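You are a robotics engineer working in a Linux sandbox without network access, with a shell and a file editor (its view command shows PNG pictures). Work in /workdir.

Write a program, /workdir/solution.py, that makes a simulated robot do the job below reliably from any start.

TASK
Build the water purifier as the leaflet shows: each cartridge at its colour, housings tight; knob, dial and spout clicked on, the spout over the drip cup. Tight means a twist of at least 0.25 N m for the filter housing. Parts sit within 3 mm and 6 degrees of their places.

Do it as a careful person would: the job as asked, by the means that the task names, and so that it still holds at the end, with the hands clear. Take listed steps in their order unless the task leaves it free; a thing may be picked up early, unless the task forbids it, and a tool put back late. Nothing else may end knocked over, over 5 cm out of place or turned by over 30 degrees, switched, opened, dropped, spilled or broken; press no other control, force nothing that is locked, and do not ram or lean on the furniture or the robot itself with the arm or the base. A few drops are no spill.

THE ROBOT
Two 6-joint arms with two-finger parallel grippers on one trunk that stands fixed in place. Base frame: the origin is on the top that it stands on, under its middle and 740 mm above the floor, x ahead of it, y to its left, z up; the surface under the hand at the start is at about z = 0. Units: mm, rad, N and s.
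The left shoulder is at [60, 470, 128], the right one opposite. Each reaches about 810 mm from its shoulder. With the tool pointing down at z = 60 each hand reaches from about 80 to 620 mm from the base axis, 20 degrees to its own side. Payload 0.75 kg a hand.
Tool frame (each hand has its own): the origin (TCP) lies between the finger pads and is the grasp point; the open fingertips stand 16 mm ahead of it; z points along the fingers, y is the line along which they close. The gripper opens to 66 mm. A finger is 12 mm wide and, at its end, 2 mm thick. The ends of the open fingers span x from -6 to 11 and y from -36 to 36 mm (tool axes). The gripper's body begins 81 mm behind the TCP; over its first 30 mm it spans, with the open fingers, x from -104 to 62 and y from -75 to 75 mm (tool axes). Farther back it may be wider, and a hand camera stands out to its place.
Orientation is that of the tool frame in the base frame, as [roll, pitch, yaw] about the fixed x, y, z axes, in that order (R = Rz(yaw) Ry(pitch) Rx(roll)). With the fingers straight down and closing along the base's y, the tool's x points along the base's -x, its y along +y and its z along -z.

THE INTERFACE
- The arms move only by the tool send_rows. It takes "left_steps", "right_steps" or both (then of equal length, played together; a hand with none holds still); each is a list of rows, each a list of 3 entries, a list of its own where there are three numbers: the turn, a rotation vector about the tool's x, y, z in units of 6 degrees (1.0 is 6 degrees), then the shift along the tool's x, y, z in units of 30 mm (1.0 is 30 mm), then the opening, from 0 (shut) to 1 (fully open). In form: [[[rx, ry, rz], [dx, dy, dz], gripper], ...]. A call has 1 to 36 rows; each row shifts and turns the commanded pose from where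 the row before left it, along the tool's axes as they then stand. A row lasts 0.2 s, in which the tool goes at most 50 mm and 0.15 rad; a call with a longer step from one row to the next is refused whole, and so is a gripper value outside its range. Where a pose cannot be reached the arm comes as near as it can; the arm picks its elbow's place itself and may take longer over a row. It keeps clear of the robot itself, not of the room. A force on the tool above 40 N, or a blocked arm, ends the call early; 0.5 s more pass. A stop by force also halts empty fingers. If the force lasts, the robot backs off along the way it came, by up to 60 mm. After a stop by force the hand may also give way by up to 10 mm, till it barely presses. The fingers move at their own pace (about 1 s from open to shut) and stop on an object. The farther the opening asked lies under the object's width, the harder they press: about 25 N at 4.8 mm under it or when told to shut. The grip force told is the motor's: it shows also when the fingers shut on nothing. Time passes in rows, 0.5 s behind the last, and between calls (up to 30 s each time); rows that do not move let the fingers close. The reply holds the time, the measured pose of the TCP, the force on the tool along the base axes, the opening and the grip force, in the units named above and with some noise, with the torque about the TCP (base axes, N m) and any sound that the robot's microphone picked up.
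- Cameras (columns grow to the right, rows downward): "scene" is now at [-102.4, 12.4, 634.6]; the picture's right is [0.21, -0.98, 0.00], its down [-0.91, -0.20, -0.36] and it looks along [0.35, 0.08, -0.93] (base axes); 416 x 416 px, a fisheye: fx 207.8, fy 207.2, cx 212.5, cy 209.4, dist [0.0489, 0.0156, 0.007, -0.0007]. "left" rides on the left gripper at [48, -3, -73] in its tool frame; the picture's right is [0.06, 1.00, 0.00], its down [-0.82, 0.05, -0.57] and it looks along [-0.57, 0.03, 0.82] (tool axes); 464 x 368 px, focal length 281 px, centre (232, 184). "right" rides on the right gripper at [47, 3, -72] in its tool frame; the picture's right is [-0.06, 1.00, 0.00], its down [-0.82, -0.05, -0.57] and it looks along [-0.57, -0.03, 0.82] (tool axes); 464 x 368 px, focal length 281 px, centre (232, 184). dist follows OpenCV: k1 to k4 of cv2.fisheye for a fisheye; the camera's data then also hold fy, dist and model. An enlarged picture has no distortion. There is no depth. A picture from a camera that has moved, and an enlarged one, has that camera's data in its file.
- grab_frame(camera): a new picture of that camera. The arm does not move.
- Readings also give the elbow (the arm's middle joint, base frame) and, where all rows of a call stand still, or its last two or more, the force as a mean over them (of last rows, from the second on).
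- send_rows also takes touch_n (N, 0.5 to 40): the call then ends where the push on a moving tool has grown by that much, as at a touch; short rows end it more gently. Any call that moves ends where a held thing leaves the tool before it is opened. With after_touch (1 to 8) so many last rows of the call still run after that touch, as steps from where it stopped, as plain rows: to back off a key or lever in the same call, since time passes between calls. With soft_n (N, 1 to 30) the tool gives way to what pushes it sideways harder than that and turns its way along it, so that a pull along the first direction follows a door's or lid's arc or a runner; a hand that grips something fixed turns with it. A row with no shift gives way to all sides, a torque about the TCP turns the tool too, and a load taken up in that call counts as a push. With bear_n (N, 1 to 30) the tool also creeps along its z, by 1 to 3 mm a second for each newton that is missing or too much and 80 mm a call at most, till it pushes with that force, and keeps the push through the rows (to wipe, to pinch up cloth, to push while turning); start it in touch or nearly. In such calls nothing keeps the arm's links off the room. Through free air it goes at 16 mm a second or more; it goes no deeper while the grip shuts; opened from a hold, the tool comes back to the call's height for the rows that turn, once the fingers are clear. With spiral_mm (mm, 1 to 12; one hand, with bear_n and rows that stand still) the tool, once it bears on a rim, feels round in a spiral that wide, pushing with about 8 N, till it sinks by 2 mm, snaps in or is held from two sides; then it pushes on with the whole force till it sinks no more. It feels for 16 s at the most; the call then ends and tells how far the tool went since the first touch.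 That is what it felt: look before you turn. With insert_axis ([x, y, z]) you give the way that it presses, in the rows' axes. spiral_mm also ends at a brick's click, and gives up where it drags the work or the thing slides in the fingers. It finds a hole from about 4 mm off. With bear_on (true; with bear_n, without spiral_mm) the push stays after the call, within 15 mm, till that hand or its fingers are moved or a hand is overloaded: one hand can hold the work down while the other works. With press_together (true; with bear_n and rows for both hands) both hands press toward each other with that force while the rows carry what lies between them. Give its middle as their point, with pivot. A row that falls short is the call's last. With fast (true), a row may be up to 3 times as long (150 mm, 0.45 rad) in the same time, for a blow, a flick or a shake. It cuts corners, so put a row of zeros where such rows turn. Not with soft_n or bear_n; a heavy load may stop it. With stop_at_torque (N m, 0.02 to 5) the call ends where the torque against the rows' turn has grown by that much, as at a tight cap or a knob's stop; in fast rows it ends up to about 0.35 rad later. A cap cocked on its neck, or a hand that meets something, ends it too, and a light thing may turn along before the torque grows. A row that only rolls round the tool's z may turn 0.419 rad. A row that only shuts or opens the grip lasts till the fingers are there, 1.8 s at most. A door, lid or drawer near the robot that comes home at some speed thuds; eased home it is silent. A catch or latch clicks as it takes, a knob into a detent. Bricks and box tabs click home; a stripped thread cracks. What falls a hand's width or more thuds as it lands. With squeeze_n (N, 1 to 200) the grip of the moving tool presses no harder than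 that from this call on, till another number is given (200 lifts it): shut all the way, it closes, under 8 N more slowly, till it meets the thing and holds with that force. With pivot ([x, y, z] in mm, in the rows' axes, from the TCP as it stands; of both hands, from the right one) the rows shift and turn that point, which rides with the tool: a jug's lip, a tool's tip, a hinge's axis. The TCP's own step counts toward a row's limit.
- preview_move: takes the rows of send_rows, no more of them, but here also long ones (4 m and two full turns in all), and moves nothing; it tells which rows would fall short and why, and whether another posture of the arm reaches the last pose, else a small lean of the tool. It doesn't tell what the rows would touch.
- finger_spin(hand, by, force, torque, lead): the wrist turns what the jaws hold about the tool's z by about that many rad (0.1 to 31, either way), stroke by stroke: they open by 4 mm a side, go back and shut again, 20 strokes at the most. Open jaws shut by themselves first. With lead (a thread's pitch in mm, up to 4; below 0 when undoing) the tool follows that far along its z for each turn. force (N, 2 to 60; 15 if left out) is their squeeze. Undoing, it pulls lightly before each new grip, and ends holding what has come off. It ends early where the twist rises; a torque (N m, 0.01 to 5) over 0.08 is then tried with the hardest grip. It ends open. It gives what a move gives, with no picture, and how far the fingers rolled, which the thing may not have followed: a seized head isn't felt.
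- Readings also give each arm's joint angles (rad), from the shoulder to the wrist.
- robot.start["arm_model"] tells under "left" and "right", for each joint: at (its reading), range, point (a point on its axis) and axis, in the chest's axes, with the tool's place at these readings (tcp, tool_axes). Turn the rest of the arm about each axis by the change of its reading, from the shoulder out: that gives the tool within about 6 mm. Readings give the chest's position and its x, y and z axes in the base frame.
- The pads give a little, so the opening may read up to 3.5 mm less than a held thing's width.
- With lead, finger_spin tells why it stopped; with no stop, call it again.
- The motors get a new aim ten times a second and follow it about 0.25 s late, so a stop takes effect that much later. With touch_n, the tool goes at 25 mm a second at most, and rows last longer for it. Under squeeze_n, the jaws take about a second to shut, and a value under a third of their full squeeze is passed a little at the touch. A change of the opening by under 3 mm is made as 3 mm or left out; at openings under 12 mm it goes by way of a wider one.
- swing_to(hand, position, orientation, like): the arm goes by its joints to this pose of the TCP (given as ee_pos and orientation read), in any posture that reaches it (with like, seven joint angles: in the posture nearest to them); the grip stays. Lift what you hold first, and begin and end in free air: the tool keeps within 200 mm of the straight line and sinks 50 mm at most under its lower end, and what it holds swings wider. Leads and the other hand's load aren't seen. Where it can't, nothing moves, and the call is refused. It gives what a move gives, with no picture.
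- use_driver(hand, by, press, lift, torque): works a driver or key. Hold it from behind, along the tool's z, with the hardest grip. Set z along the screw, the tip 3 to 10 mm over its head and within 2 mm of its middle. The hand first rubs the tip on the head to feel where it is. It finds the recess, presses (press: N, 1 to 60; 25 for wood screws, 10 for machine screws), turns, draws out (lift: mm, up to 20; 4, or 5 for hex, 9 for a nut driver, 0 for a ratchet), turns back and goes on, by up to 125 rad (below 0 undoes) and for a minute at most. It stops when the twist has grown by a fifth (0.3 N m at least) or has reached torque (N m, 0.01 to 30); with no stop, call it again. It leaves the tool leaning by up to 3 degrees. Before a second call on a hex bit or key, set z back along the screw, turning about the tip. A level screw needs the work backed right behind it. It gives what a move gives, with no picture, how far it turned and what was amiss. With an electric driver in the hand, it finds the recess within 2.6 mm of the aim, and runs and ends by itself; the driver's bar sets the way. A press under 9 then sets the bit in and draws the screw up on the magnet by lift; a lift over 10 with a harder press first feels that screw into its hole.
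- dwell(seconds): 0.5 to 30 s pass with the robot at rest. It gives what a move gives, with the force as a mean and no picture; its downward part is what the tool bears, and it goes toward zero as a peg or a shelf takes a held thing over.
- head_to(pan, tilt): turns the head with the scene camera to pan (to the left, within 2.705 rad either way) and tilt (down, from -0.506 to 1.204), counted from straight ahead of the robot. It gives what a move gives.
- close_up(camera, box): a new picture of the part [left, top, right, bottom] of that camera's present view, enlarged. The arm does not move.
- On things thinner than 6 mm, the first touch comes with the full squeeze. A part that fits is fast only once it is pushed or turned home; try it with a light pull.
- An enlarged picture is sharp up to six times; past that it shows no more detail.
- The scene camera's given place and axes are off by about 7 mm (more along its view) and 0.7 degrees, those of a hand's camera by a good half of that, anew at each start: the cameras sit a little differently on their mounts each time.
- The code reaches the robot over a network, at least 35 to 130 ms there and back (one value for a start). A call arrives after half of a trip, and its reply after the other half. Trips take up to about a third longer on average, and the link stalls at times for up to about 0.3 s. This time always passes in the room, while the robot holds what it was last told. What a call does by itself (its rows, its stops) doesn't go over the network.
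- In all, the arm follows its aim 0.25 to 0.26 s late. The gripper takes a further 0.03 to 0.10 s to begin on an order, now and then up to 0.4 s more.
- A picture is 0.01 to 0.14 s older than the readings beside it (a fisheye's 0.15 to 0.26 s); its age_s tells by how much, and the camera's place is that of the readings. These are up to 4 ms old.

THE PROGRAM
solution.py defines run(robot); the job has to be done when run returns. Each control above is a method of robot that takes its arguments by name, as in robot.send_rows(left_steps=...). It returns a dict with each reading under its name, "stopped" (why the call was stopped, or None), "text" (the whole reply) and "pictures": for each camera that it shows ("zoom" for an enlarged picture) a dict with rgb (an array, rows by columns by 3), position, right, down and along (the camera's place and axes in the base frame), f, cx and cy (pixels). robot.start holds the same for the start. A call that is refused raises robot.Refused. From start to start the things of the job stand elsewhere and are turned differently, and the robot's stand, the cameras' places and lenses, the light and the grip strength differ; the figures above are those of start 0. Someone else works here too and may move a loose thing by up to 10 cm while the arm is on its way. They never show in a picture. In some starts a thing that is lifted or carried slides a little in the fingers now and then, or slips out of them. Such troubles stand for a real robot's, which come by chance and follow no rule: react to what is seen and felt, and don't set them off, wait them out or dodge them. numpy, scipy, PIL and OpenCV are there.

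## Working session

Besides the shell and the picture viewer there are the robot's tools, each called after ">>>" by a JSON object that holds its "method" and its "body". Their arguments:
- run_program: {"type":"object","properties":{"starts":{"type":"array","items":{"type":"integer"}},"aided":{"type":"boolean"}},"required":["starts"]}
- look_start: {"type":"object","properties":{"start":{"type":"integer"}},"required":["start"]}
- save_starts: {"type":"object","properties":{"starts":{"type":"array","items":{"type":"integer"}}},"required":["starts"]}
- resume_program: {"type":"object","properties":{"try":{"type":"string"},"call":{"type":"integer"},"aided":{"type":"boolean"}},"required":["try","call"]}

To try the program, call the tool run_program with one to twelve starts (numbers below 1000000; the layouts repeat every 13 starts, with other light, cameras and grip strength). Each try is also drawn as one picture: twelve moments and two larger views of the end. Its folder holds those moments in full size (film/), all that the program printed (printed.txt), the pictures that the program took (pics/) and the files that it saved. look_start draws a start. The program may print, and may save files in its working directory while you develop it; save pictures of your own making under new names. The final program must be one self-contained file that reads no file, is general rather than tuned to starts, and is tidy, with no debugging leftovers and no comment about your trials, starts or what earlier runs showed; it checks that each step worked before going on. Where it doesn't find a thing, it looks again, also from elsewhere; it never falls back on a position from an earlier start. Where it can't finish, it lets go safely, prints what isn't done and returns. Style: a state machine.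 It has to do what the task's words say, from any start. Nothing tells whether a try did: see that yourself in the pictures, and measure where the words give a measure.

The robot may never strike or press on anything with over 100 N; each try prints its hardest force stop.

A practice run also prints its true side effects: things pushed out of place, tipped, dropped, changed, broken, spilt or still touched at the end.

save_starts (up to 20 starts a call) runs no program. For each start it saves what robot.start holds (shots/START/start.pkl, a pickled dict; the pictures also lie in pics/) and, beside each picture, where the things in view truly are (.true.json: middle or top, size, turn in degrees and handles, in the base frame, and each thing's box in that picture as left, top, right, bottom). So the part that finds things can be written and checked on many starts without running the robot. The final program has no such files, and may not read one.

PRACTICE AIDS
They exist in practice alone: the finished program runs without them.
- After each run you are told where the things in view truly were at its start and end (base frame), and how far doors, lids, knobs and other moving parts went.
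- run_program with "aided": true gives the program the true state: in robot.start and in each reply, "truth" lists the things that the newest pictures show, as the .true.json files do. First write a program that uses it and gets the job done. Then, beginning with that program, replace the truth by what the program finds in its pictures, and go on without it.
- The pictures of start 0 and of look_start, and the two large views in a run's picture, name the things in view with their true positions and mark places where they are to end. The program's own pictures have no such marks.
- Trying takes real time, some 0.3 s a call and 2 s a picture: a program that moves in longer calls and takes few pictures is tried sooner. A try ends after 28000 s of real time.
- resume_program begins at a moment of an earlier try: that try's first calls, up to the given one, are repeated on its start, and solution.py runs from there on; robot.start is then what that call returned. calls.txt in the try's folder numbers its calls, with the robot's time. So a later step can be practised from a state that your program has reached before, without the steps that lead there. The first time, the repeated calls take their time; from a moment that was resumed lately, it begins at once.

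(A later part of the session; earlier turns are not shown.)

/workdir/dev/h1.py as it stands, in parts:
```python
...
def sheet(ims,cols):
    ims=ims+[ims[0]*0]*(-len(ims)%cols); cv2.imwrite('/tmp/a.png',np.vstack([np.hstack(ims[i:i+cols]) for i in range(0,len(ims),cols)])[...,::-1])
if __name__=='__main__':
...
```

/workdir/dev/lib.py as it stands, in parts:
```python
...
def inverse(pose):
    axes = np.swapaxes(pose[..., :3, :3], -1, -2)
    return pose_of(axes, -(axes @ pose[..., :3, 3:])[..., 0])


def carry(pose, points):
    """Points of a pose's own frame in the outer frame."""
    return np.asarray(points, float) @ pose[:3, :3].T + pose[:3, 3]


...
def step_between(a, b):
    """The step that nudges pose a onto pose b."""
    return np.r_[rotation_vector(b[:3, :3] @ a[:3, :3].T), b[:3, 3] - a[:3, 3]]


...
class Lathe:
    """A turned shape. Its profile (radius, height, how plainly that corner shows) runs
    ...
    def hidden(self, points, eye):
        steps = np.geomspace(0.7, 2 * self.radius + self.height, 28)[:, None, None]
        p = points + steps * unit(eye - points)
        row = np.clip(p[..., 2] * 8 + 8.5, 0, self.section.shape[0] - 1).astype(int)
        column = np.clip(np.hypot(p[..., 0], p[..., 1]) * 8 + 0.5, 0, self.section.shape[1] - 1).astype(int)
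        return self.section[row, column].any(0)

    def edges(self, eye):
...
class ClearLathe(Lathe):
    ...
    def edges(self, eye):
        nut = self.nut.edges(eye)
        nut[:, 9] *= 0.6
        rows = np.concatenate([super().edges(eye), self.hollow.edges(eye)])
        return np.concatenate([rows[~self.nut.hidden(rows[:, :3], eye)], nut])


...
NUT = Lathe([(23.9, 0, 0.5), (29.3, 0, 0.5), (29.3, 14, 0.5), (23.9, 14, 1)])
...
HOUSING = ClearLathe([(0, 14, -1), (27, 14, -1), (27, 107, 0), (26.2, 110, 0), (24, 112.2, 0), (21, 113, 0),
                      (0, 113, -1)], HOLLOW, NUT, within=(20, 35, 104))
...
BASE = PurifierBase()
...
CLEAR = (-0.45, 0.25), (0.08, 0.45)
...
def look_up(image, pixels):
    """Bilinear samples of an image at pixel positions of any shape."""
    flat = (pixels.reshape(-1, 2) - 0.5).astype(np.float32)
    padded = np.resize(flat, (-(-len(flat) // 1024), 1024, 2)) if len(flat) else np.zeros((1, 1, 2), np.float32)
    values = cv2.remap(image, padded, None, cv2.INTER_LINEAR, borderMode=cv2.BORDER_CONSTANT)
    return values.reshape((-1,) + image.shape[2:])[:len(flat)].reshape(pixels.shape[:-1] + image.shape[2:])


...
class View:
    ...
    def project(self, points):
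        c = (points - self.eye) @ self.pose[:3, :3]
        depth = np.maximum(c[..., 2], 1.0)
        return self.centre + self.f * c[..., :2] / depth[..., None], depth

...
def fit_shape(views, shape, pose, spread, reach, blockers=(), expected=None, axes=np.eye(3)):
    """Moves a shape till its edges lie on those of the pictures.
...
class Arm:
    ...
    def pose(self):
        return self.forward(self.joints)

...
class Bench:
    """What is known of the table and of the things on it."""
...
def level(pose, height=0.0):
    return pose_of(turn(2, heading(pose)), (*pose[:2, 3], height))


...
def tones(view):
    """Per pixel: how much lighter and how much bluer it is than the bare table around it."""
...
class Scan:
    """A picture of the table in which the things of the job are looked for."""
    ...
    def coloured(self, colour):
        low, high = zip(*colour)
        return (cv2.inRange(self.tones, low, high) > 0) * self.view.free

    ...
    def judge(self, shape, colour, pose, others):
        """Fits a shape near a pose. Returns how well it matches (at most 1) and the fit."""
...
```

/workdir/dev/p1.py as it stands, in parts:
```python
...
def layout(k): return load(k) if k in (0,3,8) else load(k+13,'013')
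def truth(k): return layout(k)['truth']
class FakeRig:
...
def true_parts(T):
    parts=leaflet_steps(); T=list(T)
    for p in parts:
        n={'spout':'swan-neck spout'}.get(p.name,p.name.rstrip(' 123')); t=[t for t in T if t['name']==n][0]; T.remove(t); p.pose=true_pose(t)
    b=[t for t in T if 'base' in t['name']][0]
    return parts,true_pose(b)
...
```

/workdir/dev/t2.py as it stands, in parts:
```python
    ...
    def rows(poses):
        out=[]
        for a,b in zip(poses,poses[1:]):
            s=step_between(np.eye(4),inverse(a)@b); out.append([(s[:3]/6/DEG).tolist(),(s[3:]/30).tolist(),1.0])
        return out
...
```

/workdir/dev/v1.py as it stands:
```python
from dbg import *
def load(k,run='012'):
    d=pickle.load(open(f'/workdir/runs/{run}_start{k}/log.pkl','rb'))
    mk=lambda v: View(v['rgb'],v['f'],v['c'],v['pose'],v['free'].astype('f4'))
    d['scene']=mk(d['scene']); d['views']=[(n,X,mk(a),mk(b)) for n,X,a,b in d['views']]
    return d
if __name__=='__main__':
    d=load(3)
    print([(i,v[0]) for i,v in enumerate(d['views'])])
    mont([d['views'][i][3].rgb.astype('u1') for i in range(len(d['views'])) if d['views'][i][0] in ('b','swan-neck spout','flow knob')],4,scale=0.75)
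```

```bash
cd /workdir/dev; cat src/60_survey.py src/65_scan.py; cat t_spy.py build.py
```

```text
# ------------------------------------------------------------- head camera

def fisheye_pixels(picture, points):
    c = carry(inverse(camera_pose(picture)), points)
    angle = np.arctan2(np.hypot(c[:, 0], c[:, 1]), c[:, 2])
    bent = angle * np.polyval([*picture["dist"][::-1], 1], angle ** 2)
    return (picture["cx"], picture["cy"]) + unit(c[:, :2]) * bent[:, None] * (picture["f"], picture["fy"])


class HeadCamera:
    """Joins enlarged pictures into one view that looks straight down from the head."""
    area = np.array([(-20.0, -720.0), (720.0, 660.0)])
    tile = 340.0

    def __init__(self, rig):
        self.rig = rig
        self.correction = np.eye(4)
        self.angles = self.wide = None

    def turn_to(self, pan, tilt):
        if (pan, tilt) != self.angles:
            self.rig.take(self.rig.robot.head_to(pan=pan, tilt=tilt))
            self.rig.take(self.rig.robot.dwell(seconds=0.5))
            self.angles, self.wide = (pan, tilt), self.rig.robot.grab_frame(camera="scene")["pictures"]["scene"]

    def look(self):
        low, high = self.area
        camera = camera_pose(self.wide) @ self.correction
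        eye = camera[:3, 3]
        size = np.ceil(high - low).astype(int)[::-1]
        overhead = pose_of(np.array([[0, -1, 0], [-1, 0, 0], [0, 0, -1]]), eye)
        centre = (high - eye[:2])[::-1]
        pixels = grid(np.arange(size[1]) + 0.5, np.arange(size[0]) + 0.5).reshape(size[1], size[0], 2)
        table = np.dstack([high - pixels, np.zeros(size[::-1])]).astype(np.float32)
        total, weights = np.zeros((size[1], size[0], 3), np.float32), np.zeros((size[1], size[0], 1), np.float32)
        counts = np.ceil((high - low) / (self.tile * 1.1)).astype(int)
        half = (high - low) / counts / 2
        middles = low + half * (1 + 2 * grid(*map(np.arange, counts)))
        for middle in middles[np.argsort(np.abs(middles[:, 1]) + 0.01 * middles[:, 0])]:
            corners = np.c_[middle + (half + 25) * grid((-1, 0, 1), (-1, 0, 1)), np.zeros(9)]
            outline = fisheye_pixels(self.wide, corners)
            side = min(np.ptp(outline, axis=0).max(), 300)
            corner = np.clip((outline.min(0) + outline.max(0) - side) / 2, 0, self.wide["rgb"].shape[0] - side)
            window = np.round(np.r_[corner, corner + side]).astype(int).tolist()
            picture = self.rig.robot.close_up(camera="scene", box=window)["pictures"]["zoom"]
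            tile = View(picture["rgb"], picture["f"], (picture["cx"], picture["cy"]), camera)
            spots = tile.project(table)[0].astype(np.float32)
            colours = cv2.remap(tile.rgb, spots - 0.5, None, cv2.INTER_CUBIC)
            border = np.minimum(spots, np.subtract(tile.rgb.shape[1::-1], spots)).min(-1, keepdims=True)
            weight = (np.clip(border - 3, 0, 60) ** 2).astype(np.float32)
            shared = (weight[..., 0] > 0) & (weights[..., 0] > 0)
            if shared.sum() > 500:
                colours *= np.median((total[shared] / weights[shared] + 1) / (colours[shared] + 1), axis=0)
            total += colours * weight
            weights += weight
        free = cv2.erode((weights[..., 0] > 0).astype(np.float32), np.ones((7, 7)))
        view = View(total / np.maximum(weights, 1e-6), eye[2], centre, overhead, free)
        for arm in self.rig.arms:
            for points in arm.outline():
                view.cover(points, 4)
        return view


def find_base(view):
    """The purifier's base in an overhead view, by its likeness to a white slab with labels and heads."""
    cell = 3.0
    grey = cv2.resize(view.rgb.min(2), None, fx=1 / cell, fy=1 / cell, interpolation=cv2.INTER_AREA)
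    grey = cv2.copyMakeBorder(grey, 40, 40, 40, 40, cv2.BORDER_CONSTANT, value=float(np.median(grey)))
    spots = -grid(span(62, 1), span(62, 1)) * cell * (1 - DECK / view.eye[2])
    found = []
    for yaw in np.arange(0, 360, 4) * DEG:
        p = spots @ turn(2, yaw)[:2, :2]
        shade = np.where((np.abs(p) < BASE.half).all(1), 1.0, 0.45)
        for head in BASE.heads:
            shade[np.linalg.norm(p - head[:2], axis=1) < 25] = 0.5
        for label in BASE.labels[1:]:
            shade[(np.abs(p - label[:2]) < (33, 8)).all(1)] = 0.2
        near = (np.abs(p) < np.add(BASE.half, 12)).all(1)
        pattern = ((shade - shade[near].mean()) * near).reshape(125, 125).astype(np.float32)
        likeness = cv2.matchTemplate(grey, pattern, cv2.TM_CCORR)
        row, column = np.unravel_index(likeness.argmax(), likeness.shape)
        ray = view.rays((np.array([column, row]) + 62.5 - 40) * cell)
        place = view.eye + ray * (DECK - view.eye[2]) / ray[2] - DECK * UP
        found.append((likeness.max(), pose_of(turn(2, yaw), place)))
    found.sort(key=lambda item: -item[0])
    fits = [fit_shape([view], BASE, pose, [0.015, 0.015, 0.1, 20, 20, 8], 9) for _, pose in found[:8]]
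    return max(fits, key=lambda fit: fit.found * fit.visible)


def level(pose, height=0.0):
    return pose_of(turn(2, heading(pose)), (*pose[:2, 3], height))


# ------------------------------------------------------------- calibration

class Calibration:
    """Finds the offsets of the joints and the cameras' true places from sightings of the
    purifier's base and of the fingers."""
    arm_spread = np.array([0.02, 0.006, 0.006, 0.06, 0.04, 0.06, 0.007, 0.007, 0.007, 4, 4, 6, 4, 2.5, 1.5])
    head_spread = np.array([0.012, 0.012, 0.012, 7, 7, 10])
    slack = np.array([0.003, 0.003, 0.003, 0.5, 0.5, 0.5])

    def __init__(self, arms, head, view, fit):
        self.arms, self.head = arms, head
        self.head_camera = camera_pose(head.wide)
        self.sightings = []
        self.first_base = self.base = level(fit.pose)
        self.state = np.zeros(39)
        self.add(None, None, self.head_camera @ head.correction, fit)

    def add(self, arm, joints, camera, fit):
        """Notes a fit: of the base, or of the fingers if an arm but no joints are given."""
        lever = np.eye(6)
        lever[3:, :3] = -np.cross(np.eye(3), fit.pose[:3, 3] - carry(camera, UP * 150))
        doubt = np.linalg.inv(fit.information / 4 + np.diag([1, 1, 1, 1e-4, 1e-4, 1e-4]))
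        if joints is not None:
            doubt += lever @ np.diag(self.slack ** 2) @ lever.T
        whiten = np.linalg.inv(np.linalg.cholesky(doubt))
        self.sightings.append((arm, joints, camera, fit.pose, whiten))

    def apply(self, state):
        for i, arm in enumerate(self.arms):
            x = state[15 * i:15 * i + 15] * self.arm_spread
            arm.offsets, arm.mount, arm.shoulder = x[:6], nudged(arm.told_mount, x[6:12]), arm.told_shoulder + x[12:]
        self.head.correction = inverse(self.head_camera) @ nudged(self.head_camera, state[30:36] * self.head_spread)
        self.base = nudged(self.first_base, np.r_[0, 0, state[36] * 0.1, state[37:] * 40, 0])

    def misses(self, state):
        self.apply(state)
        misses = [state]
        for arm, joints, camera, seen, whiten in self.sightings:
            if arm is None:
                relative = inverse(self.head_camera @ self.head.correction) @ self.base
            elif joints is None:
                relative = inverse(arm.mount)
            else:
                relative = inverse(arm.forward(joints + arm.offsets) @ arm.mount) @ self.base
            miss = whiten @ step_between(seen, camera @ relative)
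            misses.append(miss / (1 + miss @ miss / 40) ** 0.3)
        return np.concatenate(misses)

    def solve(self):
        self.state = least_squares(self.misses, self.state, max_nfev=12).x
        self.apply(self.state)

    def see_fingers(self, arm):
        picture = arm.rig.robot.grab_frame(camera=arm.side)["pictures"][arm.side]
        view = View(picture["rgb"], picture["f"], (picture["cx"], picture["cy"]), arm.mount)
        fingers = Fingers(arm.opening)
        guesses = pose_of(place=grid(span(14, 1.5), span(12, 1.5), span(18, 2)))
        fits = [fit_shape([view], fingers, pose, [0.007] * 3 + [6] * 3, 3, expected=np.eye(4))
                for pose in best_poses(view, fingers, guesses, 2.0, 3, 3)]
        fit = max(fits, key=lambda fit: fit.found)
        if fit.found > 0.7:
            self.add(arm, None, view.pose, fit)
        return fit.found > 0.7

    def see_base(self, arm, doubt):
        """Looks at the base from where the arm is; doubt is how far off (rad) the camera may point."""
        view = arm.look()
        turns = grid(span(doubt, 0.015), span(doubt, 0.015), span(doubt, 0.035)) @ view.pose[:3, :3].T
        about = pose_of(place=view.eye - 60 * view.pose[:3, 2])
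        guesses = about @ pose_of(rotation(turns)) @ inverse(about) @ self.base
        fits = [fit_shape([view], BASE, pose, [0.1] * 3 + [20] * 3, 7)
                for pose in best_poses(view, BASE, guesses, 2.0, 3, 6)]
        fit = max(fits, key=lambda fit: fit.found * fit.visible)
        good = fit.found > 0.6 and fit.visible > 0.25
        if good:
            self.add(arm, arm.read_joints, view.pose, fit)
            self.solve()
        return good


# ---------------------------------------------------------- finding things

def tones(view):
    """Per pixel: how much lighter and how much bluer it is than the bare table around it."""
    small = np.log(cv2.resize(view.rgb, None, fx=1 / 8, fy=1 / 8, interpolation=cv2.INTER_AREA).clip(4))
    shown = cv2.resize(view.free, small.shape[1::-1], interpolation=cv2.INTER_AREA)[..., None]
    table = np.median(small[shown[..., 0] > 0.9], axis=0)
    for reach, width in ((30, 0.2), (16, 0.1), (9, 0.06), (6, 0.05)):
        off = small - table
        unlike = (off ** 2 + 8 * (off - off.mean(2, keepdims=True)) ** 2).mean(2, keepdims=True)
        weight = shown * np.exp(-unlike / width ** 2)
        table = table + blurred(weight * off, reach) / (blurred(weight, reach)[..., None] + 0.01)
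    tone = np.log(blurred(view.rgb, 1.0).clip(4)) - cv2.resize(table, view.rgb.shape[1::-1])
    return np.dstack([tone.mean(2), tone[..., 2] - tone[..., 0]]).astype(np.float32)


def turned(pose, step, limit=360):
    return pose_of(turn(2, np.arange(0, limit, step) * DEG)) @ pose


def postures(shape):
    """The ways in which a shape rests on a level top over the origin: as it is laid out, and after a fall."""
    def resting(axes, height):
        return pose_of(axes, UP * height - axes @ shape.centre)

    if shape is SPOUT:
        return [], [turned(resting(turn(1, 3 * DEG) @ turn(0, side * np.pi / 2) @ turn(1, -np.pi / 2), 7.5), 6)
                    for side in (-1, 1)]
    upright, inverted = (resting(turn(0, angle), shape.height / 2)[None] for angle in (0, np.pi))
    lying = turned(resting(turn(1, np.pi / 2), shape.radius - 1), 7.5, 180 if shape is CARTRIDGE else 360)
    return {RING: ([upright], []), CARTRIDGE: ([upright], [lying]), HOUSING: ([lying, upright], [inverted])}.get(
        shape, ([upright], [inverted, lying]))


class Scan:
    """A picture of the table in which the things of the job are looked for."""
    spots = grid(np.arange(20, 700, 2.5), np.arange(-620, 621, 2.5))

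    def __init__(self, view, bench):
        self.view, self.bench = view, bench
        self.tones = tones(view)
        self.places = np.c_[self.spots, bench.floor(self.spots)]

    def coloured(self, colour):
        low, high = zip(*colour)
        return (cv2.inRange(self.tones, low, high) > 0) * self.view.free

    def seen(self, points, solids):
        """Which of the points the picture shows."""
        seen = self.view.shows(points)
        for solid in solids:
            seen &= ~solid.hides(points, self.view.eye, 0.0)
        return seen

    def judge(self, shape, colour, pose, others):
        """Fits a shape near a pose. Returns how well it matches (at most 1) and the fit."""
        fit = fit_shape([self.view], shape, pose, [0.004, 0.004, 0.08, 5, 5, 0.5], 4, others)
        samples = carry(fit.pose, shape.samples)
        seen = self.seen(samples, others)
        if not seen.any() or clearance(samples, others) < -4:
            return 0.0, fit
        share = look_up(self.coloured(colour), self.view.project(samples[seen])[0]).mean()
        return fit.found * min(share / 0.75, 1) * min(fit.visible / 0.7, 1) ** 0.5, fit

    def search(self, shape, colour, ways, others, places=None):
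        """The best match of a shape that rests in one of the given ways at one of the places."""
        places = self.places if places is None else places
        mask = self.coloured(colour)
        near = blurred(mask, 0.7 * shape.radius * self.view.f / self.view.eye[2])
        centres = places + UP * carry(ways[0], shape.centre)[2]
        keep = look_up(near, self.view.project(centres)[0]) > 0.06
        keep[keep] = clearance(centres[keep, None], others) > 0
        poses = []
        for way in ways:
            pixels = self.view.project(places[keep, None] + carry(way, shape.samples[::2]))[0]
            poses.append(shifted(way, places[keep][look_up(mask, pixels).mean(1) > 0.4]))
        guesses = best_poses(self.view, shape, np.concatenate(poses), 1.5 if len(ways) == 1 else 2.0, 12, 6)
        return max((self.judge(shape, colour, pose, others) for pose in guesses),
                   key=lambda match: match[0], default=(0.0, None))

    def find_leaflet(self):
        """The leaflet as a leaning card and the stand behind it, by its lower edge."""
        bright = cv2.morphologyEx(self.coloured(PALE), cv2.MORPH_OPEN, np.ones((3, 3))).astype(np.uint8)
        outline = self.view.project(carry(self.bench.base, grid((-166, 166), (-79, 79), (0, DECK))))[0]
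        cv2.fillConvexPoly(bright, cv2.convexHull(outline.astype(np.int32)), 0)
        _, labels, stats, _ = cv2.connectedComponentsWithStats(bright)
        card = labels == 1 + np.argmax((stats[1:, cv2.CC_STAT_TOP] < 8) * stats[1:, cv2.CC_STAT_AREA])
        columns = np.flatnonzero(card.any(0))
        rays = self.view.rays(np.c_[columns, len(card) - card[::-1, columns].argmax(0)])
        edge = self.view.eye - rays * self.view.eye[2] / rays[:, 2:]
        slope = theilslopes(edge[:, 0], edge[:, 1])[0]
        offset = np.median(edge[:, 0] - slope * edge[:, 1])
        edge = edge[np.abs(edge[:, 0] - slope * edge[:, 1] - offset) < 6, 1]
        middle, half = (edge.min() + edge.max()) / 2, np.ptp(edge) / 2 + 5
        foot = pose_of(turn(2, -np.arctan(slope)), (offset + slope * middle, middle, 0))
        return [box((0, -half, -5), (150, half, 320)).placed(foot @ pose_of(turn(1, 30 * DEG)))]

    def find_base(self):
        """Follows the base if it has been shifted."""
        bench = self.bench
        for steps in (np.zeros((1, 6)), grid([0], [0], span(0.5, 0.025), span(120, 4), span(120, 4), [0])):
            for pose in best_poses(self.view, BASE, nudged(bench.base, steps), 2.5, 3, 10):
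                on_it = [solid.placed(pose @ inverse(bench.base))
                         for part in bench.parts if part.home for solid in part.solids]
                fit = fit_shape([self.view], BASE, pose, [0.002, 0.002, 0.03, 6, 6, 0.5], 6, on_it)
                if fit.visible < 0.04 and len(steps) == 1:
                    return
                if fit.found > 0.55 and fit.visible > 0.04:
                    say('head base %.2f %.2f' % (fit.found, fit.visible), step_between(bench.base, fit.pose) * (150, 150, 150, 1, 1, 1))  #dev
                    if np.linalg.norm(step_between(bench.base, fit.pose) * (150, 150, 150, 1, 1, 1)) > 2.5:
                        bench.move_base(level(fit.pose))
                    return
        raise Trouble("the base is not to be seen")

    def find_stand(self, shape):
        """Finds the rings' board or the spout's block, unless it is still where it was."""
        stands = self.bench.stands
        known = stands.pop(shape, None)
        others = self.bench.solids(*(part for part in self.bench.parts if not part.home))
        if known is None or self.judge(shape, WOOD, known, others)[0] < 0.25:
            score, fit = self.search(shape, WOOD, turned(np.eye(4), 4, 180), others, self.places[::3] * (1, 1, 0))
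            known = fit.pose if score > 0.25 else known
        if known is not None:
            stands[shape] = known
        self.places = np.c_[self.spots, self.bench.floor(self.spots)]

    def still_there(self, part):
        """Whether a part lies where it is thought to, or may lie hidden there."""
        others = self.bench.solids(part)
        score, fit = self.judge(part.kind.shape, part.colour, part.pose, others)
        hidden = self.seen(carry(part.pose, part.kind.shape.samples), others).mean() < 0.5
        return hidden or score > 0.35 and np.linalg.norm(step_between(part.pose, fit.pose)[3:]) < 8

    def find_part(self, part):
        """Looks for a part all over the picture."""
        shape, others = part.kind.shape, self.bench.solids(part)
        usual, fallen = ([(ways, None) for ways in group] for group in postures(shape))
        if shape is SPOUT and PEG_BLOCK in self.bench.stands:
            around = self.bench.stands[PEG_BLOCK][:3, 3] + grid(span(24, 2), span(24, 2), [0])
            usual = [(turned(pose_of(SPOUT_ON_PEG[:3, :3], UP * SPOUT_ON_PEG[2, 3]), 5), around)]
        best = 0.4
        for searches, needed in ((usual, 0.42), (fallen, 0.55)):
            if part.pose is not None and not part.tumbled:
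                break
            for ways, places in searches:
                score, fit = self.search(shape, part.colour, ways, others, places)
                say('   search', part.name, '%.2f' % score, fit and (fit.pose[:3, 3], round(fit.pose[2, 2]), float(round(fit.found, 2)), float(round(fit.visible, 2))))  #dev
                if score > max(best, needed):
                    best, part.pose = score, fit.pose

    def find_loose_things(self):
        """Checks the stands and the loose parts that are known, and looks for the others, the tall ones first."""
        for shape in (RING_BOARD, PEG_BLOCK):
            self.find_stand(shape)
        loose = [part for part in self.bench.parts if not part.home]
        for part in loose:
            if part.pose is not None and not self.bench.entry(part, part.pose) and not self.still_there(part):
                part.pose = None
        for part in sorted(loose, key=lambda part: (part.kind is not FILTER, -part.kind.shape.size)):
            if part.pose is None:
                self.find_part(part)


import pickle, time, sys, os, io, traceback
LOG=open('log.txt','w',buffering=1)
TXT=open('texts.txt','w',buffering=1)
SAGF=open('sag.txt','w',buffering=1)
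np.set_printoptions(precision=2,suppress=True,linewidth=220)
def say(*a):
    print(*a,file=LOG); print('#',*a,file=TXT)
def note(arm,last,way):
    print(arm.side,arm.jaw,*np.round(np.r_[arm.aim,arm.read_joints,last,way,arm.drift,arm.friction,arm.reads('contact_force')],5),file=SAGF)
class Spy:
    def __init__(s,robot,n=0): s.r=robot; s.n=n; s.start=robot.start; s.Refused=robot.Refused; s.truth=robot.start.get('truth'); s.known={}
    def __getattr__(s,name):
        fn=getattr(s.r,name)
        def call(**kw):
            try: r=fn(**kw)
            except s.Refused as e:
                say('REFUSED',name,e); raise
            s.n+=1
            if r.get('truth'):
                s.truth=r['truth']
                for t in s.truth:
                    if 'base' in t['name']: s.known['base']=t
            short={k:(len(v) if k.endswith('steps') else np.round(v,2).tolist() if isinstance(v,(list,float)) else v) for k,v in kw.items()}
            text=r['text'] if name not in('grab_frame','close_up') else ''
            keep=[l for l in text.split('\n') if not l.startswith(('left_','right_','chest','head pan','t:'))]
            print(s.n,name,short,r.get('t'),'|'.join(keep),file=TXT)
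            if r.get('stopped') or 'heard:' in text or 'out of reach' in text: print('   !',s.n,r.get('stopped'),[l[:150] for l in keep if 'heard' in l or 'out of reach' in l],file=LOG)
            return r
        return call
SPY=[None]
def show(tag,view,items,scale=1.25):
    im=cv2.resize((255*(np.clip(view.rgb,0,255)/255)**.8).astype('u1'),None,fx=scale,fy=scale,interpolation=cv2.INTER_CUBIC)
    for shape,pose in items:
        e=shape.edges(carry(inverse(pose),view.eye)); P=carry(pose,e[:,:3]); u=view.project(P)[0]
        for a,w,ok in zip(u,e[:,9],view.shows(P)):
            if ok: cv2.circle(im,tuple(((a*scale-.5)*8).astype(int).tolist()),5,(255,0,0) if w>.9 else (0,255,0),-1,cv2.LINE_AA,3)
    cv2.imwrite('v%04d_%s.jpg'%(SPY[0].n,tag),im[...,::-1])
    with open('w%04d_%s.pkl'%(SPY[0].n,tag),'wb') as f: pickle.dump((cv2.imencode('.png',view.rgb.clip(0,255).astype('u1'))[1],view.f,view.centre,view.pose,np.packbits(view.free>.5),SPY[0].truth),f)
def show_bench(scan):
    b=scan.bench
    show('bench',scan.view,[(BASE,b.base)]+list(b.stands.items())+[(p.kind.shape,p.pose) for p in b.parts if p.pose is not None and not p.home],1.0)
    bad=[(p.name,None if p.pose is None else versus(None,p.pose,p,b)) for p in b.parts if not p.home and (p.pose is None or SPY[0].truth and np.linalg.norm(versus(None,p.pose,p,b)[:3])>10)]
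    if bad: say('BENCH off',bad)
def _shared():
    d={k:v for k,v in globals().items() if isinstance(v,(Kind,Lathe,SwanNeck,Slab,PurifierBase))}
    d.update({k:globals()[k] for k in 'WHITE PALE GREY BLACK BLUE CLEAR ORANGE WOOD CHROME'.split()}); return d
class _P(pickle.Pickler):
    def persistent_id(s,o):
        if isinstance(o,Spy): return 'robot'
        if isinstance(o,View): return 'view'
        if isinstance(o,(Kind,Lathe,SwanNeck,Slab,PurifierBase,tuple)):
            for k,v in s.shared.items():
                if v is o: return k
        if isinstance(o,type) and globals().get(o.__name__) is o and o.__module__==Job.__module__: return o.__name__
class _U(pickle.Unpickler):
    def persistent_load(s,k): return SPY[0] if k=='robot' else None if k=='view' else globals()[k]
def save_state(job,state):
    r=job.rig.reading; job.rig.reading={k:v for k,v in r.items() if k not in('pictures','truth')}
    with open('s%04d_%s.pkl'%(SPY[0].n,state),'wb') as f: p=_P(f); p.shared=_shared(); p.dump((job,state,SPY[0].n))
    job.rig.reading=r
def upgrade(job):
    for a in job.rig.arms:
        if not hasattr(a,'drift'): a.drift,a.friction=np.zeros(6),FRICTION
def load_state(robot,path):
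    SPY[0]=Spy(robot); job,state,n=_U(open(path,'rb')).load(); SPY[0].n=n; job.rig.take(robot.start); upgrade(job); return job,state
def true_pose(t):
    c=np.array(t['centre'],float); yaw=t['yaw']*DEG
    if 'swan' in t['name']:
        R=turn(2,yaw-np.pi/2)@turn(1,t['tilt']*DEG); return pose_of(R,c-R@[31,0,62.5])
    if t['tilt']>45:
        R=turn(2,yaw)@turn(1,t['tilt']*DEG); return pose_of(R,c-R[:,2]*t['size'][2]/2)
    return pose_of(turn(2,yaw),[*c[:2],t['foot_top_z'][0]])
def true_name(part): return {'spout':'swan-neck spout'}.get(part.name,part.name.rstrip(' 123'))
def versus(job,pose,part=None,bench=None):
    """own estimate of the middle minus the true one (in the calibrated frame), own tilt, true tilt"""
    part=part or job.part; bench=bench or job.bench
    T=[t for t in SPY[0].truth or [] if t['name']==true_name(part)]
    if not T or 'base' not in SPY[0].known: return np.full(5,np.nan)
    fix=bench.base@inverse(true_pose(SPY[0].known['base']))
    mine=carry(pose,[31,0,62.5] if part.kind is SWAN_NECK else part.kind.shape.centre)
    t=min(T,key=lambda t:np.linalg.norm(carry(fix,t['centre'])-mine))
    return np.r_[mine-carry(fix,t['centre']),angle_between(pose[:3,2],UP)/DEG,t['tilt']].round(1)
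def truth_of(name):
    T=SPY[0].truth or []; b=SPY[0].known.get('base')
    if not b: return ''
    B=inverse(true_pose(b))
    return ' ; '.join('%s z%s tilt %s yaw %d'%(carry(B,t['centre'])[:2].round(),t['foot_top_z'],t['tilt'],t['yaw']-b['yaw']) for t in T if name==t['name'] and np.all(np.abs(carry(B,t['centre'])[:2])<(170,80)))+' base %s %s'%(b['centre'],b['yaw'])
def drive(job,state,until=None):
    state=getattr(job,state); t0=time.time()
    while state:
        name=state.__name__
        if name not in('choose','screw','release'): save_state(job,name)
        if until and until(job,name): return
        if os.path.exists('/workdir/dev/STOP'): return
        say('--',SPY[0].n,name,round(job.rig.reading['t']),'real',round(time.time()-t0))
        part=job.part
        try: state=state()
        except (Trouble,SPY[0].Refused) as e:
            say('TROUBLE',name,e); state=job.recover(e)
        except Exception:
            say('CRASH',traceback.format_exc()); raise
        if name in('inspect','leave_housing'): say('TRUTH',part.name,truth_of(true_name(part)))
def run(robot):
    SPY[0]=Spy(robot); drive(Job(SPY[0]),'orient')
import glob,sys,re
src=''.join(open(f).read() for f in sorted(glob.glob('/workdir/dev/src/*.py')))
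open('/workdir/dev/lib.py','w').write(src+'\ndef say(*a): print(*a)\ndef show(*a): pass\ndef note(*a): pass\ndef versus(*a): pass\ndef show_bench(*a): pass\n')
if sys.argv[1:]==['final']:
    src=''.join(l for l in src.splitlines(True) if not l.rstrip().endswith('#dev'))
    open('/workdir/solution.py','w').write(src.rstrip()+'\n')
elif len(sys.argv)>1:
    open('/workdir/solution.py','w').write(src.rstrip()+'\n'+''.join('\n\n'+open(f).read() for f in sys.argv[1:]))
```

```bash
cd /workdir/dev; python3 build.py; cat d1.py | head -40; (timeout 560 python3 d1.py 0 3 8 14 15 17 > /tmp/d1a.txt 2>&1 &) ; timeout 560 python3 d1.py 18 19 20 22 23 24 25 > /tmp/d1b.txt 2>&1; grep -v search /tmp/d1a.txt /tmp/d1b.txt | cut -c1-200 | tail -60
```

```text
from p1 import *
import lib
V='-v' in sys.argv
if not V: lib.say=lambda *a:0
rig=FakeRig(st)
for k in [int(a) for a in sys.argv[1:] if a!='-v']:
    v=layout(k)['scene']; tp,B=true_parts(truth(k)); t0=time.time()
    fb=fit_shape([v],BASE,B,[.002,.002,.03,6,6,.5],8); bench=Bench(rig.arms,level(fb.pose)); sc=Scan(v,bench)
    bench.fixtures+=sc.find_leaflet(); sc.find_base(); t1=time.time(); sc.find_loose_things(); t2=time.time()
    out=[]; fix=bench.base@inverse(B)
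    for q in tp: q.pose=fix@q.pose
    for p in bench.parts:
        if p.pose is None: out.append(p.name+' NONE'); continue
        c=[q for q in tp if q.name.rstrip(' 123')==p.name.rstrip(' 123')]; q=min(c,key=lambda q:np.linalg.norm(q.middle-p.middle))
        e=np.linalg.norm(q.middle-p.middle); a=angle_between(q.pose[:3,2],p.pose[:3,2])/DEG if p.kind.shape.round else np.linalg.norm(step_between(q.pose,p.pose)[:3])/DEG
        s=sc.judge(p.kind.shape,p.colour,p.pose,bench.solids(p))[0]
        out.append('%d'%(s*100)+('' if e<8 and a<6 else '(%s e%.0f a%.0f)'%(p.name,e,a)))
    L=bench.fixtures[-1]
    print(k,'base%.2f'%fb.found,len(bench.stands),'leaf',carry(L.pose,(-75,0,-157))[:2].round(),round(L.half[1]),' '.join(out),'t %.0f %.0f'%(t1-t0,t2-t1),flush=True)
/tmp/d1b.txt:Traceback (most recent call last):
/tmp/d1b.txt:  File "/workdir/dev/d1.py", line 7, in <module>
/tmp/d1b.txt:    v=layout(k)['scene']; tp,B=true_parts(truth(k)); t0=time.time()
/tmp/d1b.txt:      ~~~~~~^^^
/tmp/d1b.txt:  File "/workdir/dev/p1.py", line 3, in layout
/tmp/d1b.txt:    def layout(k): return load(k) if k in (0,3,8) else load(k+13,'013')
/tmp/d1b.txt:                                                       ~~~~^^^^^^^^^^^^
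/tmp/d1b.txt:  File "/workdir/dev/v1.py", line 3, in load
/tmp/d1b.txt:    d=pickle.load(open(f'/workdir/runs/{run}_start{k}/log.pkl','rb'))
/tmp/d1b.txt:                  ~~~~^^^^^^^^^^^^^^^^^^^^^^^^^^^^^^^^^^^^^^^^^^^^^^
/tmp/d1b.txt:FileNotFoundError: [Errno 2] No such file or directory: '/workdir/runs/013_start31/log.pkl'
```

```bash
cd /workdir/dev; cat /tmp/d1a.txt | cut -c1-220; (timeout 560 python3 d1.py 1 2 4 5 6 > /tmp/d1a2.txt 2>&1 &) ; timeout 560 python3 d1.py 7 9 10 11 12 > /tmp/d1b.txt 2>&1; sleep 5; cat /tmp/d1a.txt /tmp/d1a2.txt /tmp/d1b.txt | grep -v '^ \|Trace' | cut -c1-220
```

```text
0 base0.89 2 leaf [570.  73.] 218 94 90 91 98 98(carbon cartridge e9 a1) 98 76 65 62 89 92 77 94 72 75 t 0 12
3 base0.88 2 leaf [570.  95.] 217 94 92 93 94 98 95 70 50 59(filter housing 3 e11 a0) 89 93 73 81 71 68 t 1 18
8 base0.90 2 leaf [511.  -1.] 216 93 88 90 99 98(carbon cartridge e9 a1) 96 86 64 61(filter housing 3 e9 a1) 89 89 85 91 76 72 t 1 20
FileNotFoundError: [Errno 2] No such file or directory: '/workdir/runs/013_start27/log.pkl'
1 base0.86 2 leaf [573.   3.] 218 95 93 92 98 98 96 77 59 44(filter housing 3 e6 a178) 87 89 83 92 69 58 t 1 17
2 base0.89 2 leaf [503. -29.] 217 95 92 91 98 98 92 73 61 60 86 80 79 83 65 56 t 1 19
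4 base0.89 2 leaf [508.  75.] 218 93 93 92 94 98 99 78 53 filter housing 3 NONE 85 90 70 91 75 71 t 0 16
5 base0.89 2 leaf [544.   9.] 217 95 93 94 97 99 93 79 72 61 88 87 73 95 78 69 t 0 12
6 base0.89 2 leaf [555. -60.] 218 94 94 93 95 98 97 78 71 60 87 93 82 76 75 61 t 0 12
7 base0.87 2 leaf [570.  72.] 218 92 92 92 99 98 93 77 61 60 91 92 70 92 71 82 t 1 19
9 base0.86 2 leaf [560. -26.] 218 94 95 93 97 98 97 82 69 67 89 93 62 86 72 53 t 1 16
10 base0.89 2 leaf [555.  84.] 216 90 91 90 98 98 93 72 54 51 89 92 67 84 73 77 t 0 14
11 base0.89 2 leaf [508.  27.] 216 94 94 95 98 98 95 59 59 66 91 89 81 92 77 67 t 0 11
12 base0.85 2 leaf [ 562. -121.] 218 96 94 92 98 98 94 63 55 64 88 94 73 91 75 56 t 0 12
```

```bash
cd /workdir/dev; cat > /tmp/x.py <<'E'
from p1 import *
import lib
rig=FakeRig(st)
ims=[]
for k in (1,4,3,10):
    v=layout(k)['scene']; tp,B=true_parts(truth(k))
    fb=fit_shape([v],BASE,B,[.002,.002,.03,6,6,.5],8); bench=Bench(rig.arms,level(fb.pose)); sc=Scan(v,bench)
    fix=bench.base@inverse(B)
    for q in tp: q.pose=fix@q.pose
    for q in tp:
        if 'housing' not in q.name: continue
        others=[s for o in tp if o is not q for s in o.solids]
        s,fit=sc.judge(HOUSING,CLEAR,q.pose,others)
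        samples=carry(fit.pose,HOUSING.samples); share=look_up(sc.coloured(CLEAR),v.project(samples)[0]).mean()
        print(k,q.pose[:3,3].round(),round(q.pose[2,2],2),'score %.2f found %.2f outline %.2f vis %.2f share %.2f'%(s,fit.found,fit.outline,fit.visible,share),step_between(q.pose,fit.pose).round(2))
        u=v.project(q.middle)[0].astype(int); im=np.pad(v.rgb,((100,100),(100,100),(0,0)))[u[1]+10:u[1]+190,u[0]+10:u[0]+190]
        im=cv2.resize(im.clip(0,255).astype('u1'),None,fx=2,fy=2,interpolation=cv2.INTER_CUBIC)
        e=HOUSING.edges(carry(inverse(fit.pose),v.eye)); P=(v.project(carry(fit.pose,e[:,:3]))[0]-u+90)*2
        for a in P[::2]: cv2.circle(im,tuple(a.astype(int).tolist()),1,(255,0,0),-1)
        ims.append(im)
cv2.imwrite('/tmp/a.png',np.vstack([np.hstack(ims[i:i+3]) for i in range(0,12,3)])[...,::-1])
E
PYTHONPATH=. python3 /tmp/x.py
```

```text
Traceback (most recent call last):
  File "/tmp/x.py", line 1, in <module>
    from p1 import *
  File "/workdir/dev/p1.py", line 1, in <module>
    from v1 import *
  File "/workdir/dev/v1.py", line 1, in <module>
    from dbg import *
  File "/workdir/dev/dbg.py", line 2, in <module>
    from lib import *
  File "/workdir/dev/lib.py", line 14, in <module>
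    import cv2
ModuleNotFoundError: No module named 'cv2'
```

View /tmp/a.png

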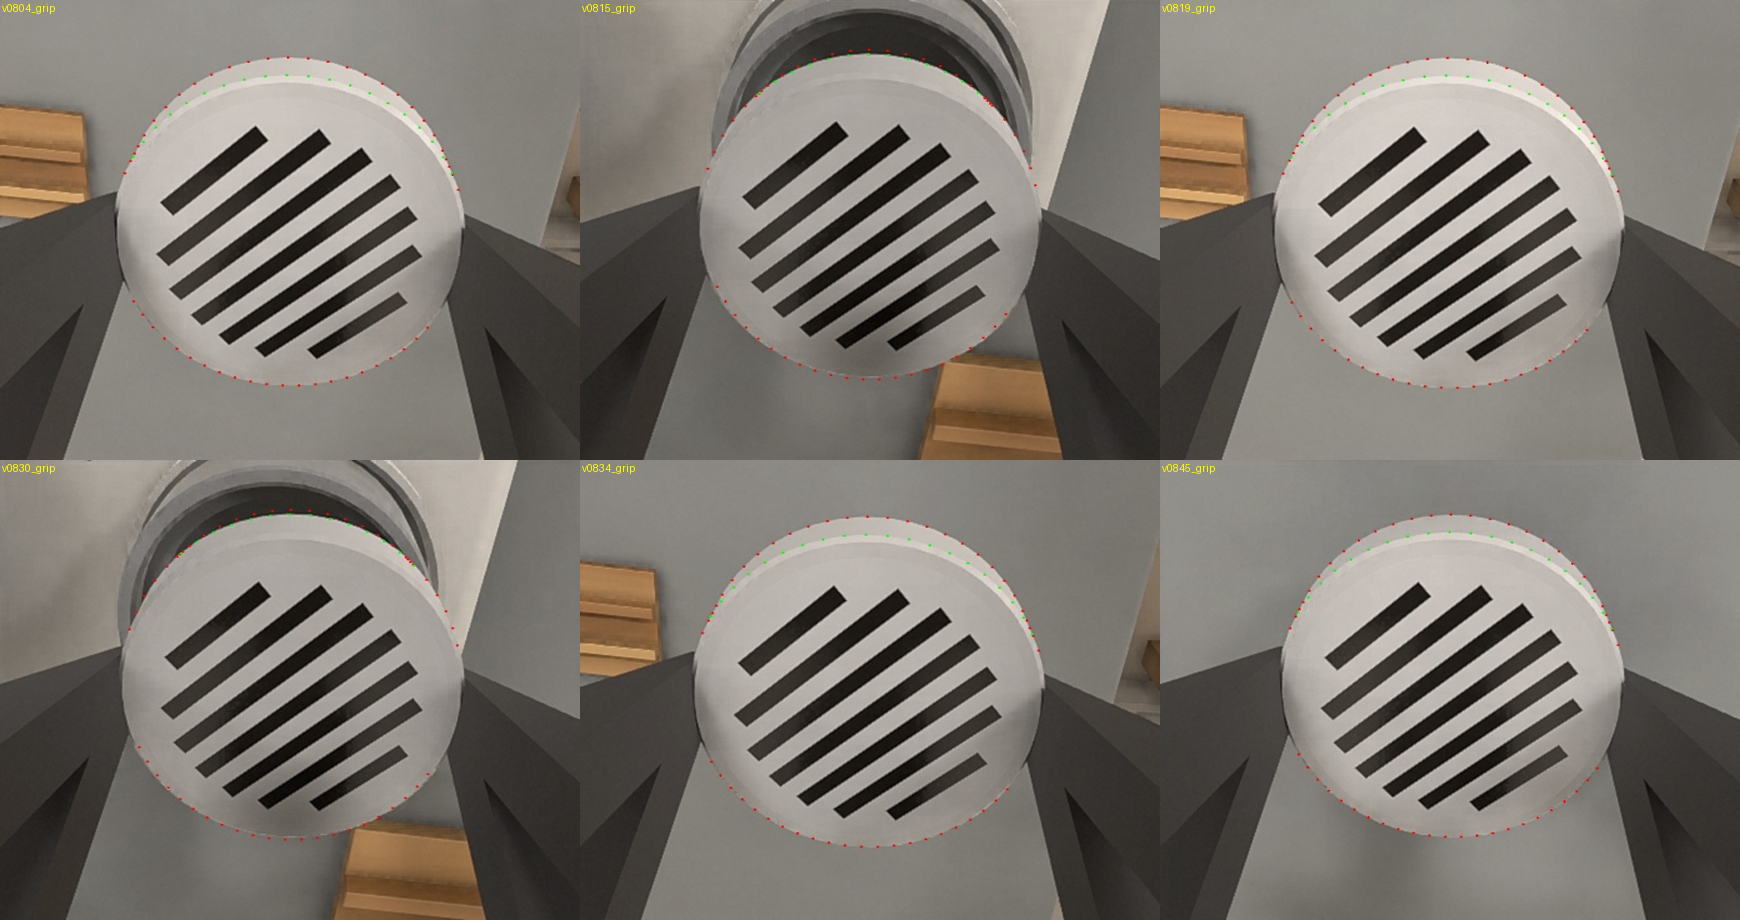

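```bash
cd /workdir/dev; cp /tmp/x.py x.py; python3 x.py
```

```text
1 [ 441. -244.   30.] -0.02 score 0.78 found 0.78 outline 0.78 vis 1.00 share 1.00 [ 0.   -0.    0.01 -0.61 -0.28  0.14]
1 [ 403. -313.   30.] -0.02 score 0.60 found 0.60 outline 0.61 vis 0.90 share 0.91 [ 0.   -0.    0.02 -1.79 -0.77  0.49]
1 [ 475. -499.   30.] -0.02 score 0.52 found 0.52 outline 0.58 vis 0.69 share 0.90 [ 0.    0.   -0.01 -3.55 -0.81 -0.04]
4 [ 521. -186.   30.] -0.02 score 0.48 found 0.67 outline 0.61 vis 1.00 share 0.54 [ 0.    0.   -0.01 -0.14 -1.32  0.15]
4 [ 468. -236.   30.] -0.02 score 0.79 found 0.79 outline 0.82 vis 1.00 share 1.00 [ 0.01 -0.   -0.01 -1.61 -0.9   1.05]
4 [ 473. -424.    0.] 1.0 score 0.53 found 0.53 outline 0.51 vis 1.00 share 0.94 [ 0.    0.   -0.04 -1.65 -0.91  0.04]
3 [ 432. -142.   30.] -0.02 score 0.71 found 0.71 outline 0.67 vis 1.00 share 0.91 [-0.   -0.    0.    2.79  0.61  0.27]
3 [ 419. -284.    0.] 1.0 score 0.50 found 0.50 outline 0.52 vis 1.00 share 0.94 [-0.01 -0.    0.08  4.66 -0.25 -0.  ]
3 [ 486. -426.   30.] -0.02 score 0.43 found 0.43 outline 0.37 vis 1.00 share 1.00 [-0.    0.    0.05  1.22  1.73  0.22]
10 [ 557. -197.   30.] -0.02 score 0.55 found 0.55 outline 0.63 vis 0.99 share 0.85 [-0.   -0.    0.01  0.3   2.61 -0.13]
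10 [ 490. -264.   30.] -0.02 score 0.73 found 0.73 outline 0.74 vis 0.93 share 1.00 [ 0.   -0.   -0.01  0.8   2.14  0.02]
10 [ 550. -494.   30.] -0.02 score 0.52 found 0.52 outline 0.64 vis 1.00 share 0.97 [-0.    0.    0.    0.41  2.54  0.14]
```

View /tmp/a.png

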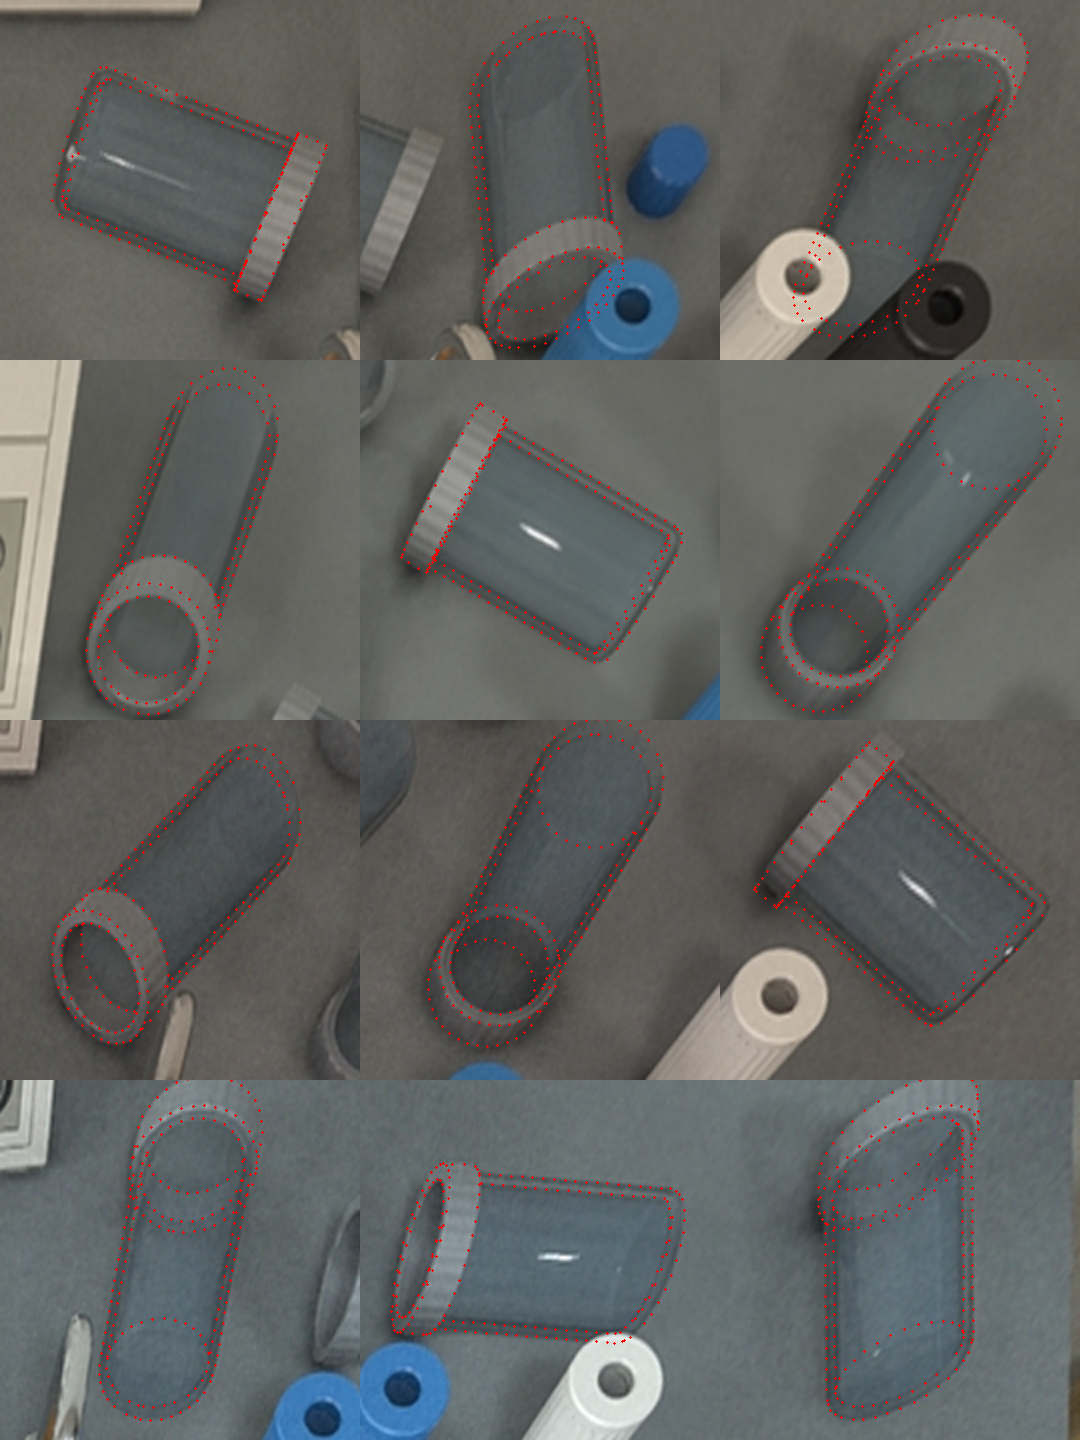

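```bash
cd /workdir/dev; cat > x.py <<'E'
from p1 import *
import lib
rig=FakeRig(st)
for k in range(13):
    v=layout(k)['scene']; tp,B=true_parts(truth(k))
    fb=fit_shape([v],BASE,B,[.002,.002,.03,6,6,.5],8); bench=Bench(rig.arms,level(fb.pose)); sc=Scan(v,bench)
    fix=bench.base@inverse(B)
    for q in tp: q.pose=fix@q.pose
    out=[]
    for q in tp:
        if 'housing' not in q.name: continue
        others=[s for o in tp if o is not q for s in o.solids]
        s,fit=sc.judge(HOUSING,CLEAR,q.pose,others)
        samples=carry(fit.pose,HOUSING.samples); t=look_up(sc.tones,v.project(samples)[0])
        e=HOUSING.edges; 
        class S2:
            round=True
            def edges(s,eye):
                nut=NUT.edges(eye); rows=Lathe.edges(HOUSING,eye); return np.concatenate([rows[~NUT.hidden(rows[:,:3],eye)],nut])
        f2=fit_shape([v],S2(),q.pose,[0.004, 0.004, 0.08, 5, 5, 0.5], 4, others)
        out.append('f%.2f/%.2f b%s l%s'%(fit.found,f2.found,np.percentile(t[:,1],[15,50]).round(2),np.percentile(t[:,0],[50]).round(2)))
    T=sc.tones[200:700,200:1200,1]
    print(k,' | '.join(out),'table',np.percentile(T,[50,85,90]).round(3))
E
python3 x.py
```

```text
0 f0.76/0.81 b[0.11 0.14] l[-0.1] | f0.63/0.72 b[0.15 0.17] l[-0.17] | f0.63/0.67 b[0.17 0.18] l[-0.11] table [-0.    0.01  0.01]
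1 f0.78/0.88 b[0.14 0.15] l[-0.06] | f0.60/0.72 b[0.13 0.14] l[-0.08] | f0.52/0.56 b[0.09 0.13] l[-0.12] table [-0.    0.01  0.01]
2 f0.62/0.68 b[0.11 0.14] l[-0.14] | f0.73/0.86 b[0.11 0.13] l[-0.07] | f0.61/0.66 b[0.12 0.14] l[-0.1] table [-0.    0.01  0.01]
3 f0.71/0.84 b[0.13 0.15] l[-0.12] | f0.50/0.46 b[0.16 0.19] l[-0.11] | f0.43/0.61 b[0.16 0.18] l[-0.06] table [-0.    0.01  0.02]
4 f0.67/0.74 b[0.04 0.08] l[-0.16] | f0.79/0.89 b[0.12 0.15] l[-0.07] | f0.53/0.66 b[0.16 0.17] l[-0.11] table [-0.    0.01  0.01]
5 f0.79/0.81 b[0.12 0.15] l[-0.16] | f0.62/0.72 b[0.13 0.16] l[-0.15] | f0.73/0.69 b[0.15 0.16] l[-0.09] table [-0.    0.01  0.01]
6 f0.72/0.75 b[0.11 0.13] l[-0.13] | f0.77/0.75 b[0.11 0.14] l[-0.12] | f0.62/0.70 b[0.13 0.16] l[-0.09] table [-0.    0.01  0.01]
7 f0.67/0.80 b[0.1  0.11] l[-0.04] | f0.78/0.83 b[0.1  0.13] l[-0.15] | f0.60/0.66 b[0.12 0.14] l[-0.08] table [-0.    0.01  0.01]
8 f0.86/0.80 b[0.13 0.16] l[-0.13] | f0.51/0.56 b[0.12 0.15] l[-0.14] | f0.48/0.49 b[0.17 0.19] l[-0.14] table [-0.    0.01  0.01]
9 f0.69/0.75 b[0.12 0.17] l[-0.13] | f0.83/0.87 b[0.15 0.16] l[-0.09] | f0.67/0.68 b[-0.05  0.19] l[-0.04] table [-0.    0.01  0.02]
10 f0.55/0.62 b[0.09 0.1 ] l[-0.09] | f0.73/0.82 b[0.13 0.15] l[-0.09] | f0.52/0.55 b[0.1  0.13] l[-0.1] table [-0.    0.01  0.01]
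11 f0.60/0.70 b[0.08 0.11] l[-0.1] | f0.66/0.70 b[0.1  0.12] l[-0.1] | f0.61/0.71 b[0.09 0.11] l[-0.15] table [-0.    0.01  0.01]
12 f0.65/0.71 b[0.09 0.14] l[-0.06] | f0.55/0.62 b[0.17 0.19] l[-0.09] | f0.66/0.73 b[0.06 0.14] l[-0.04] table [-0.    0.01  0.02]
```

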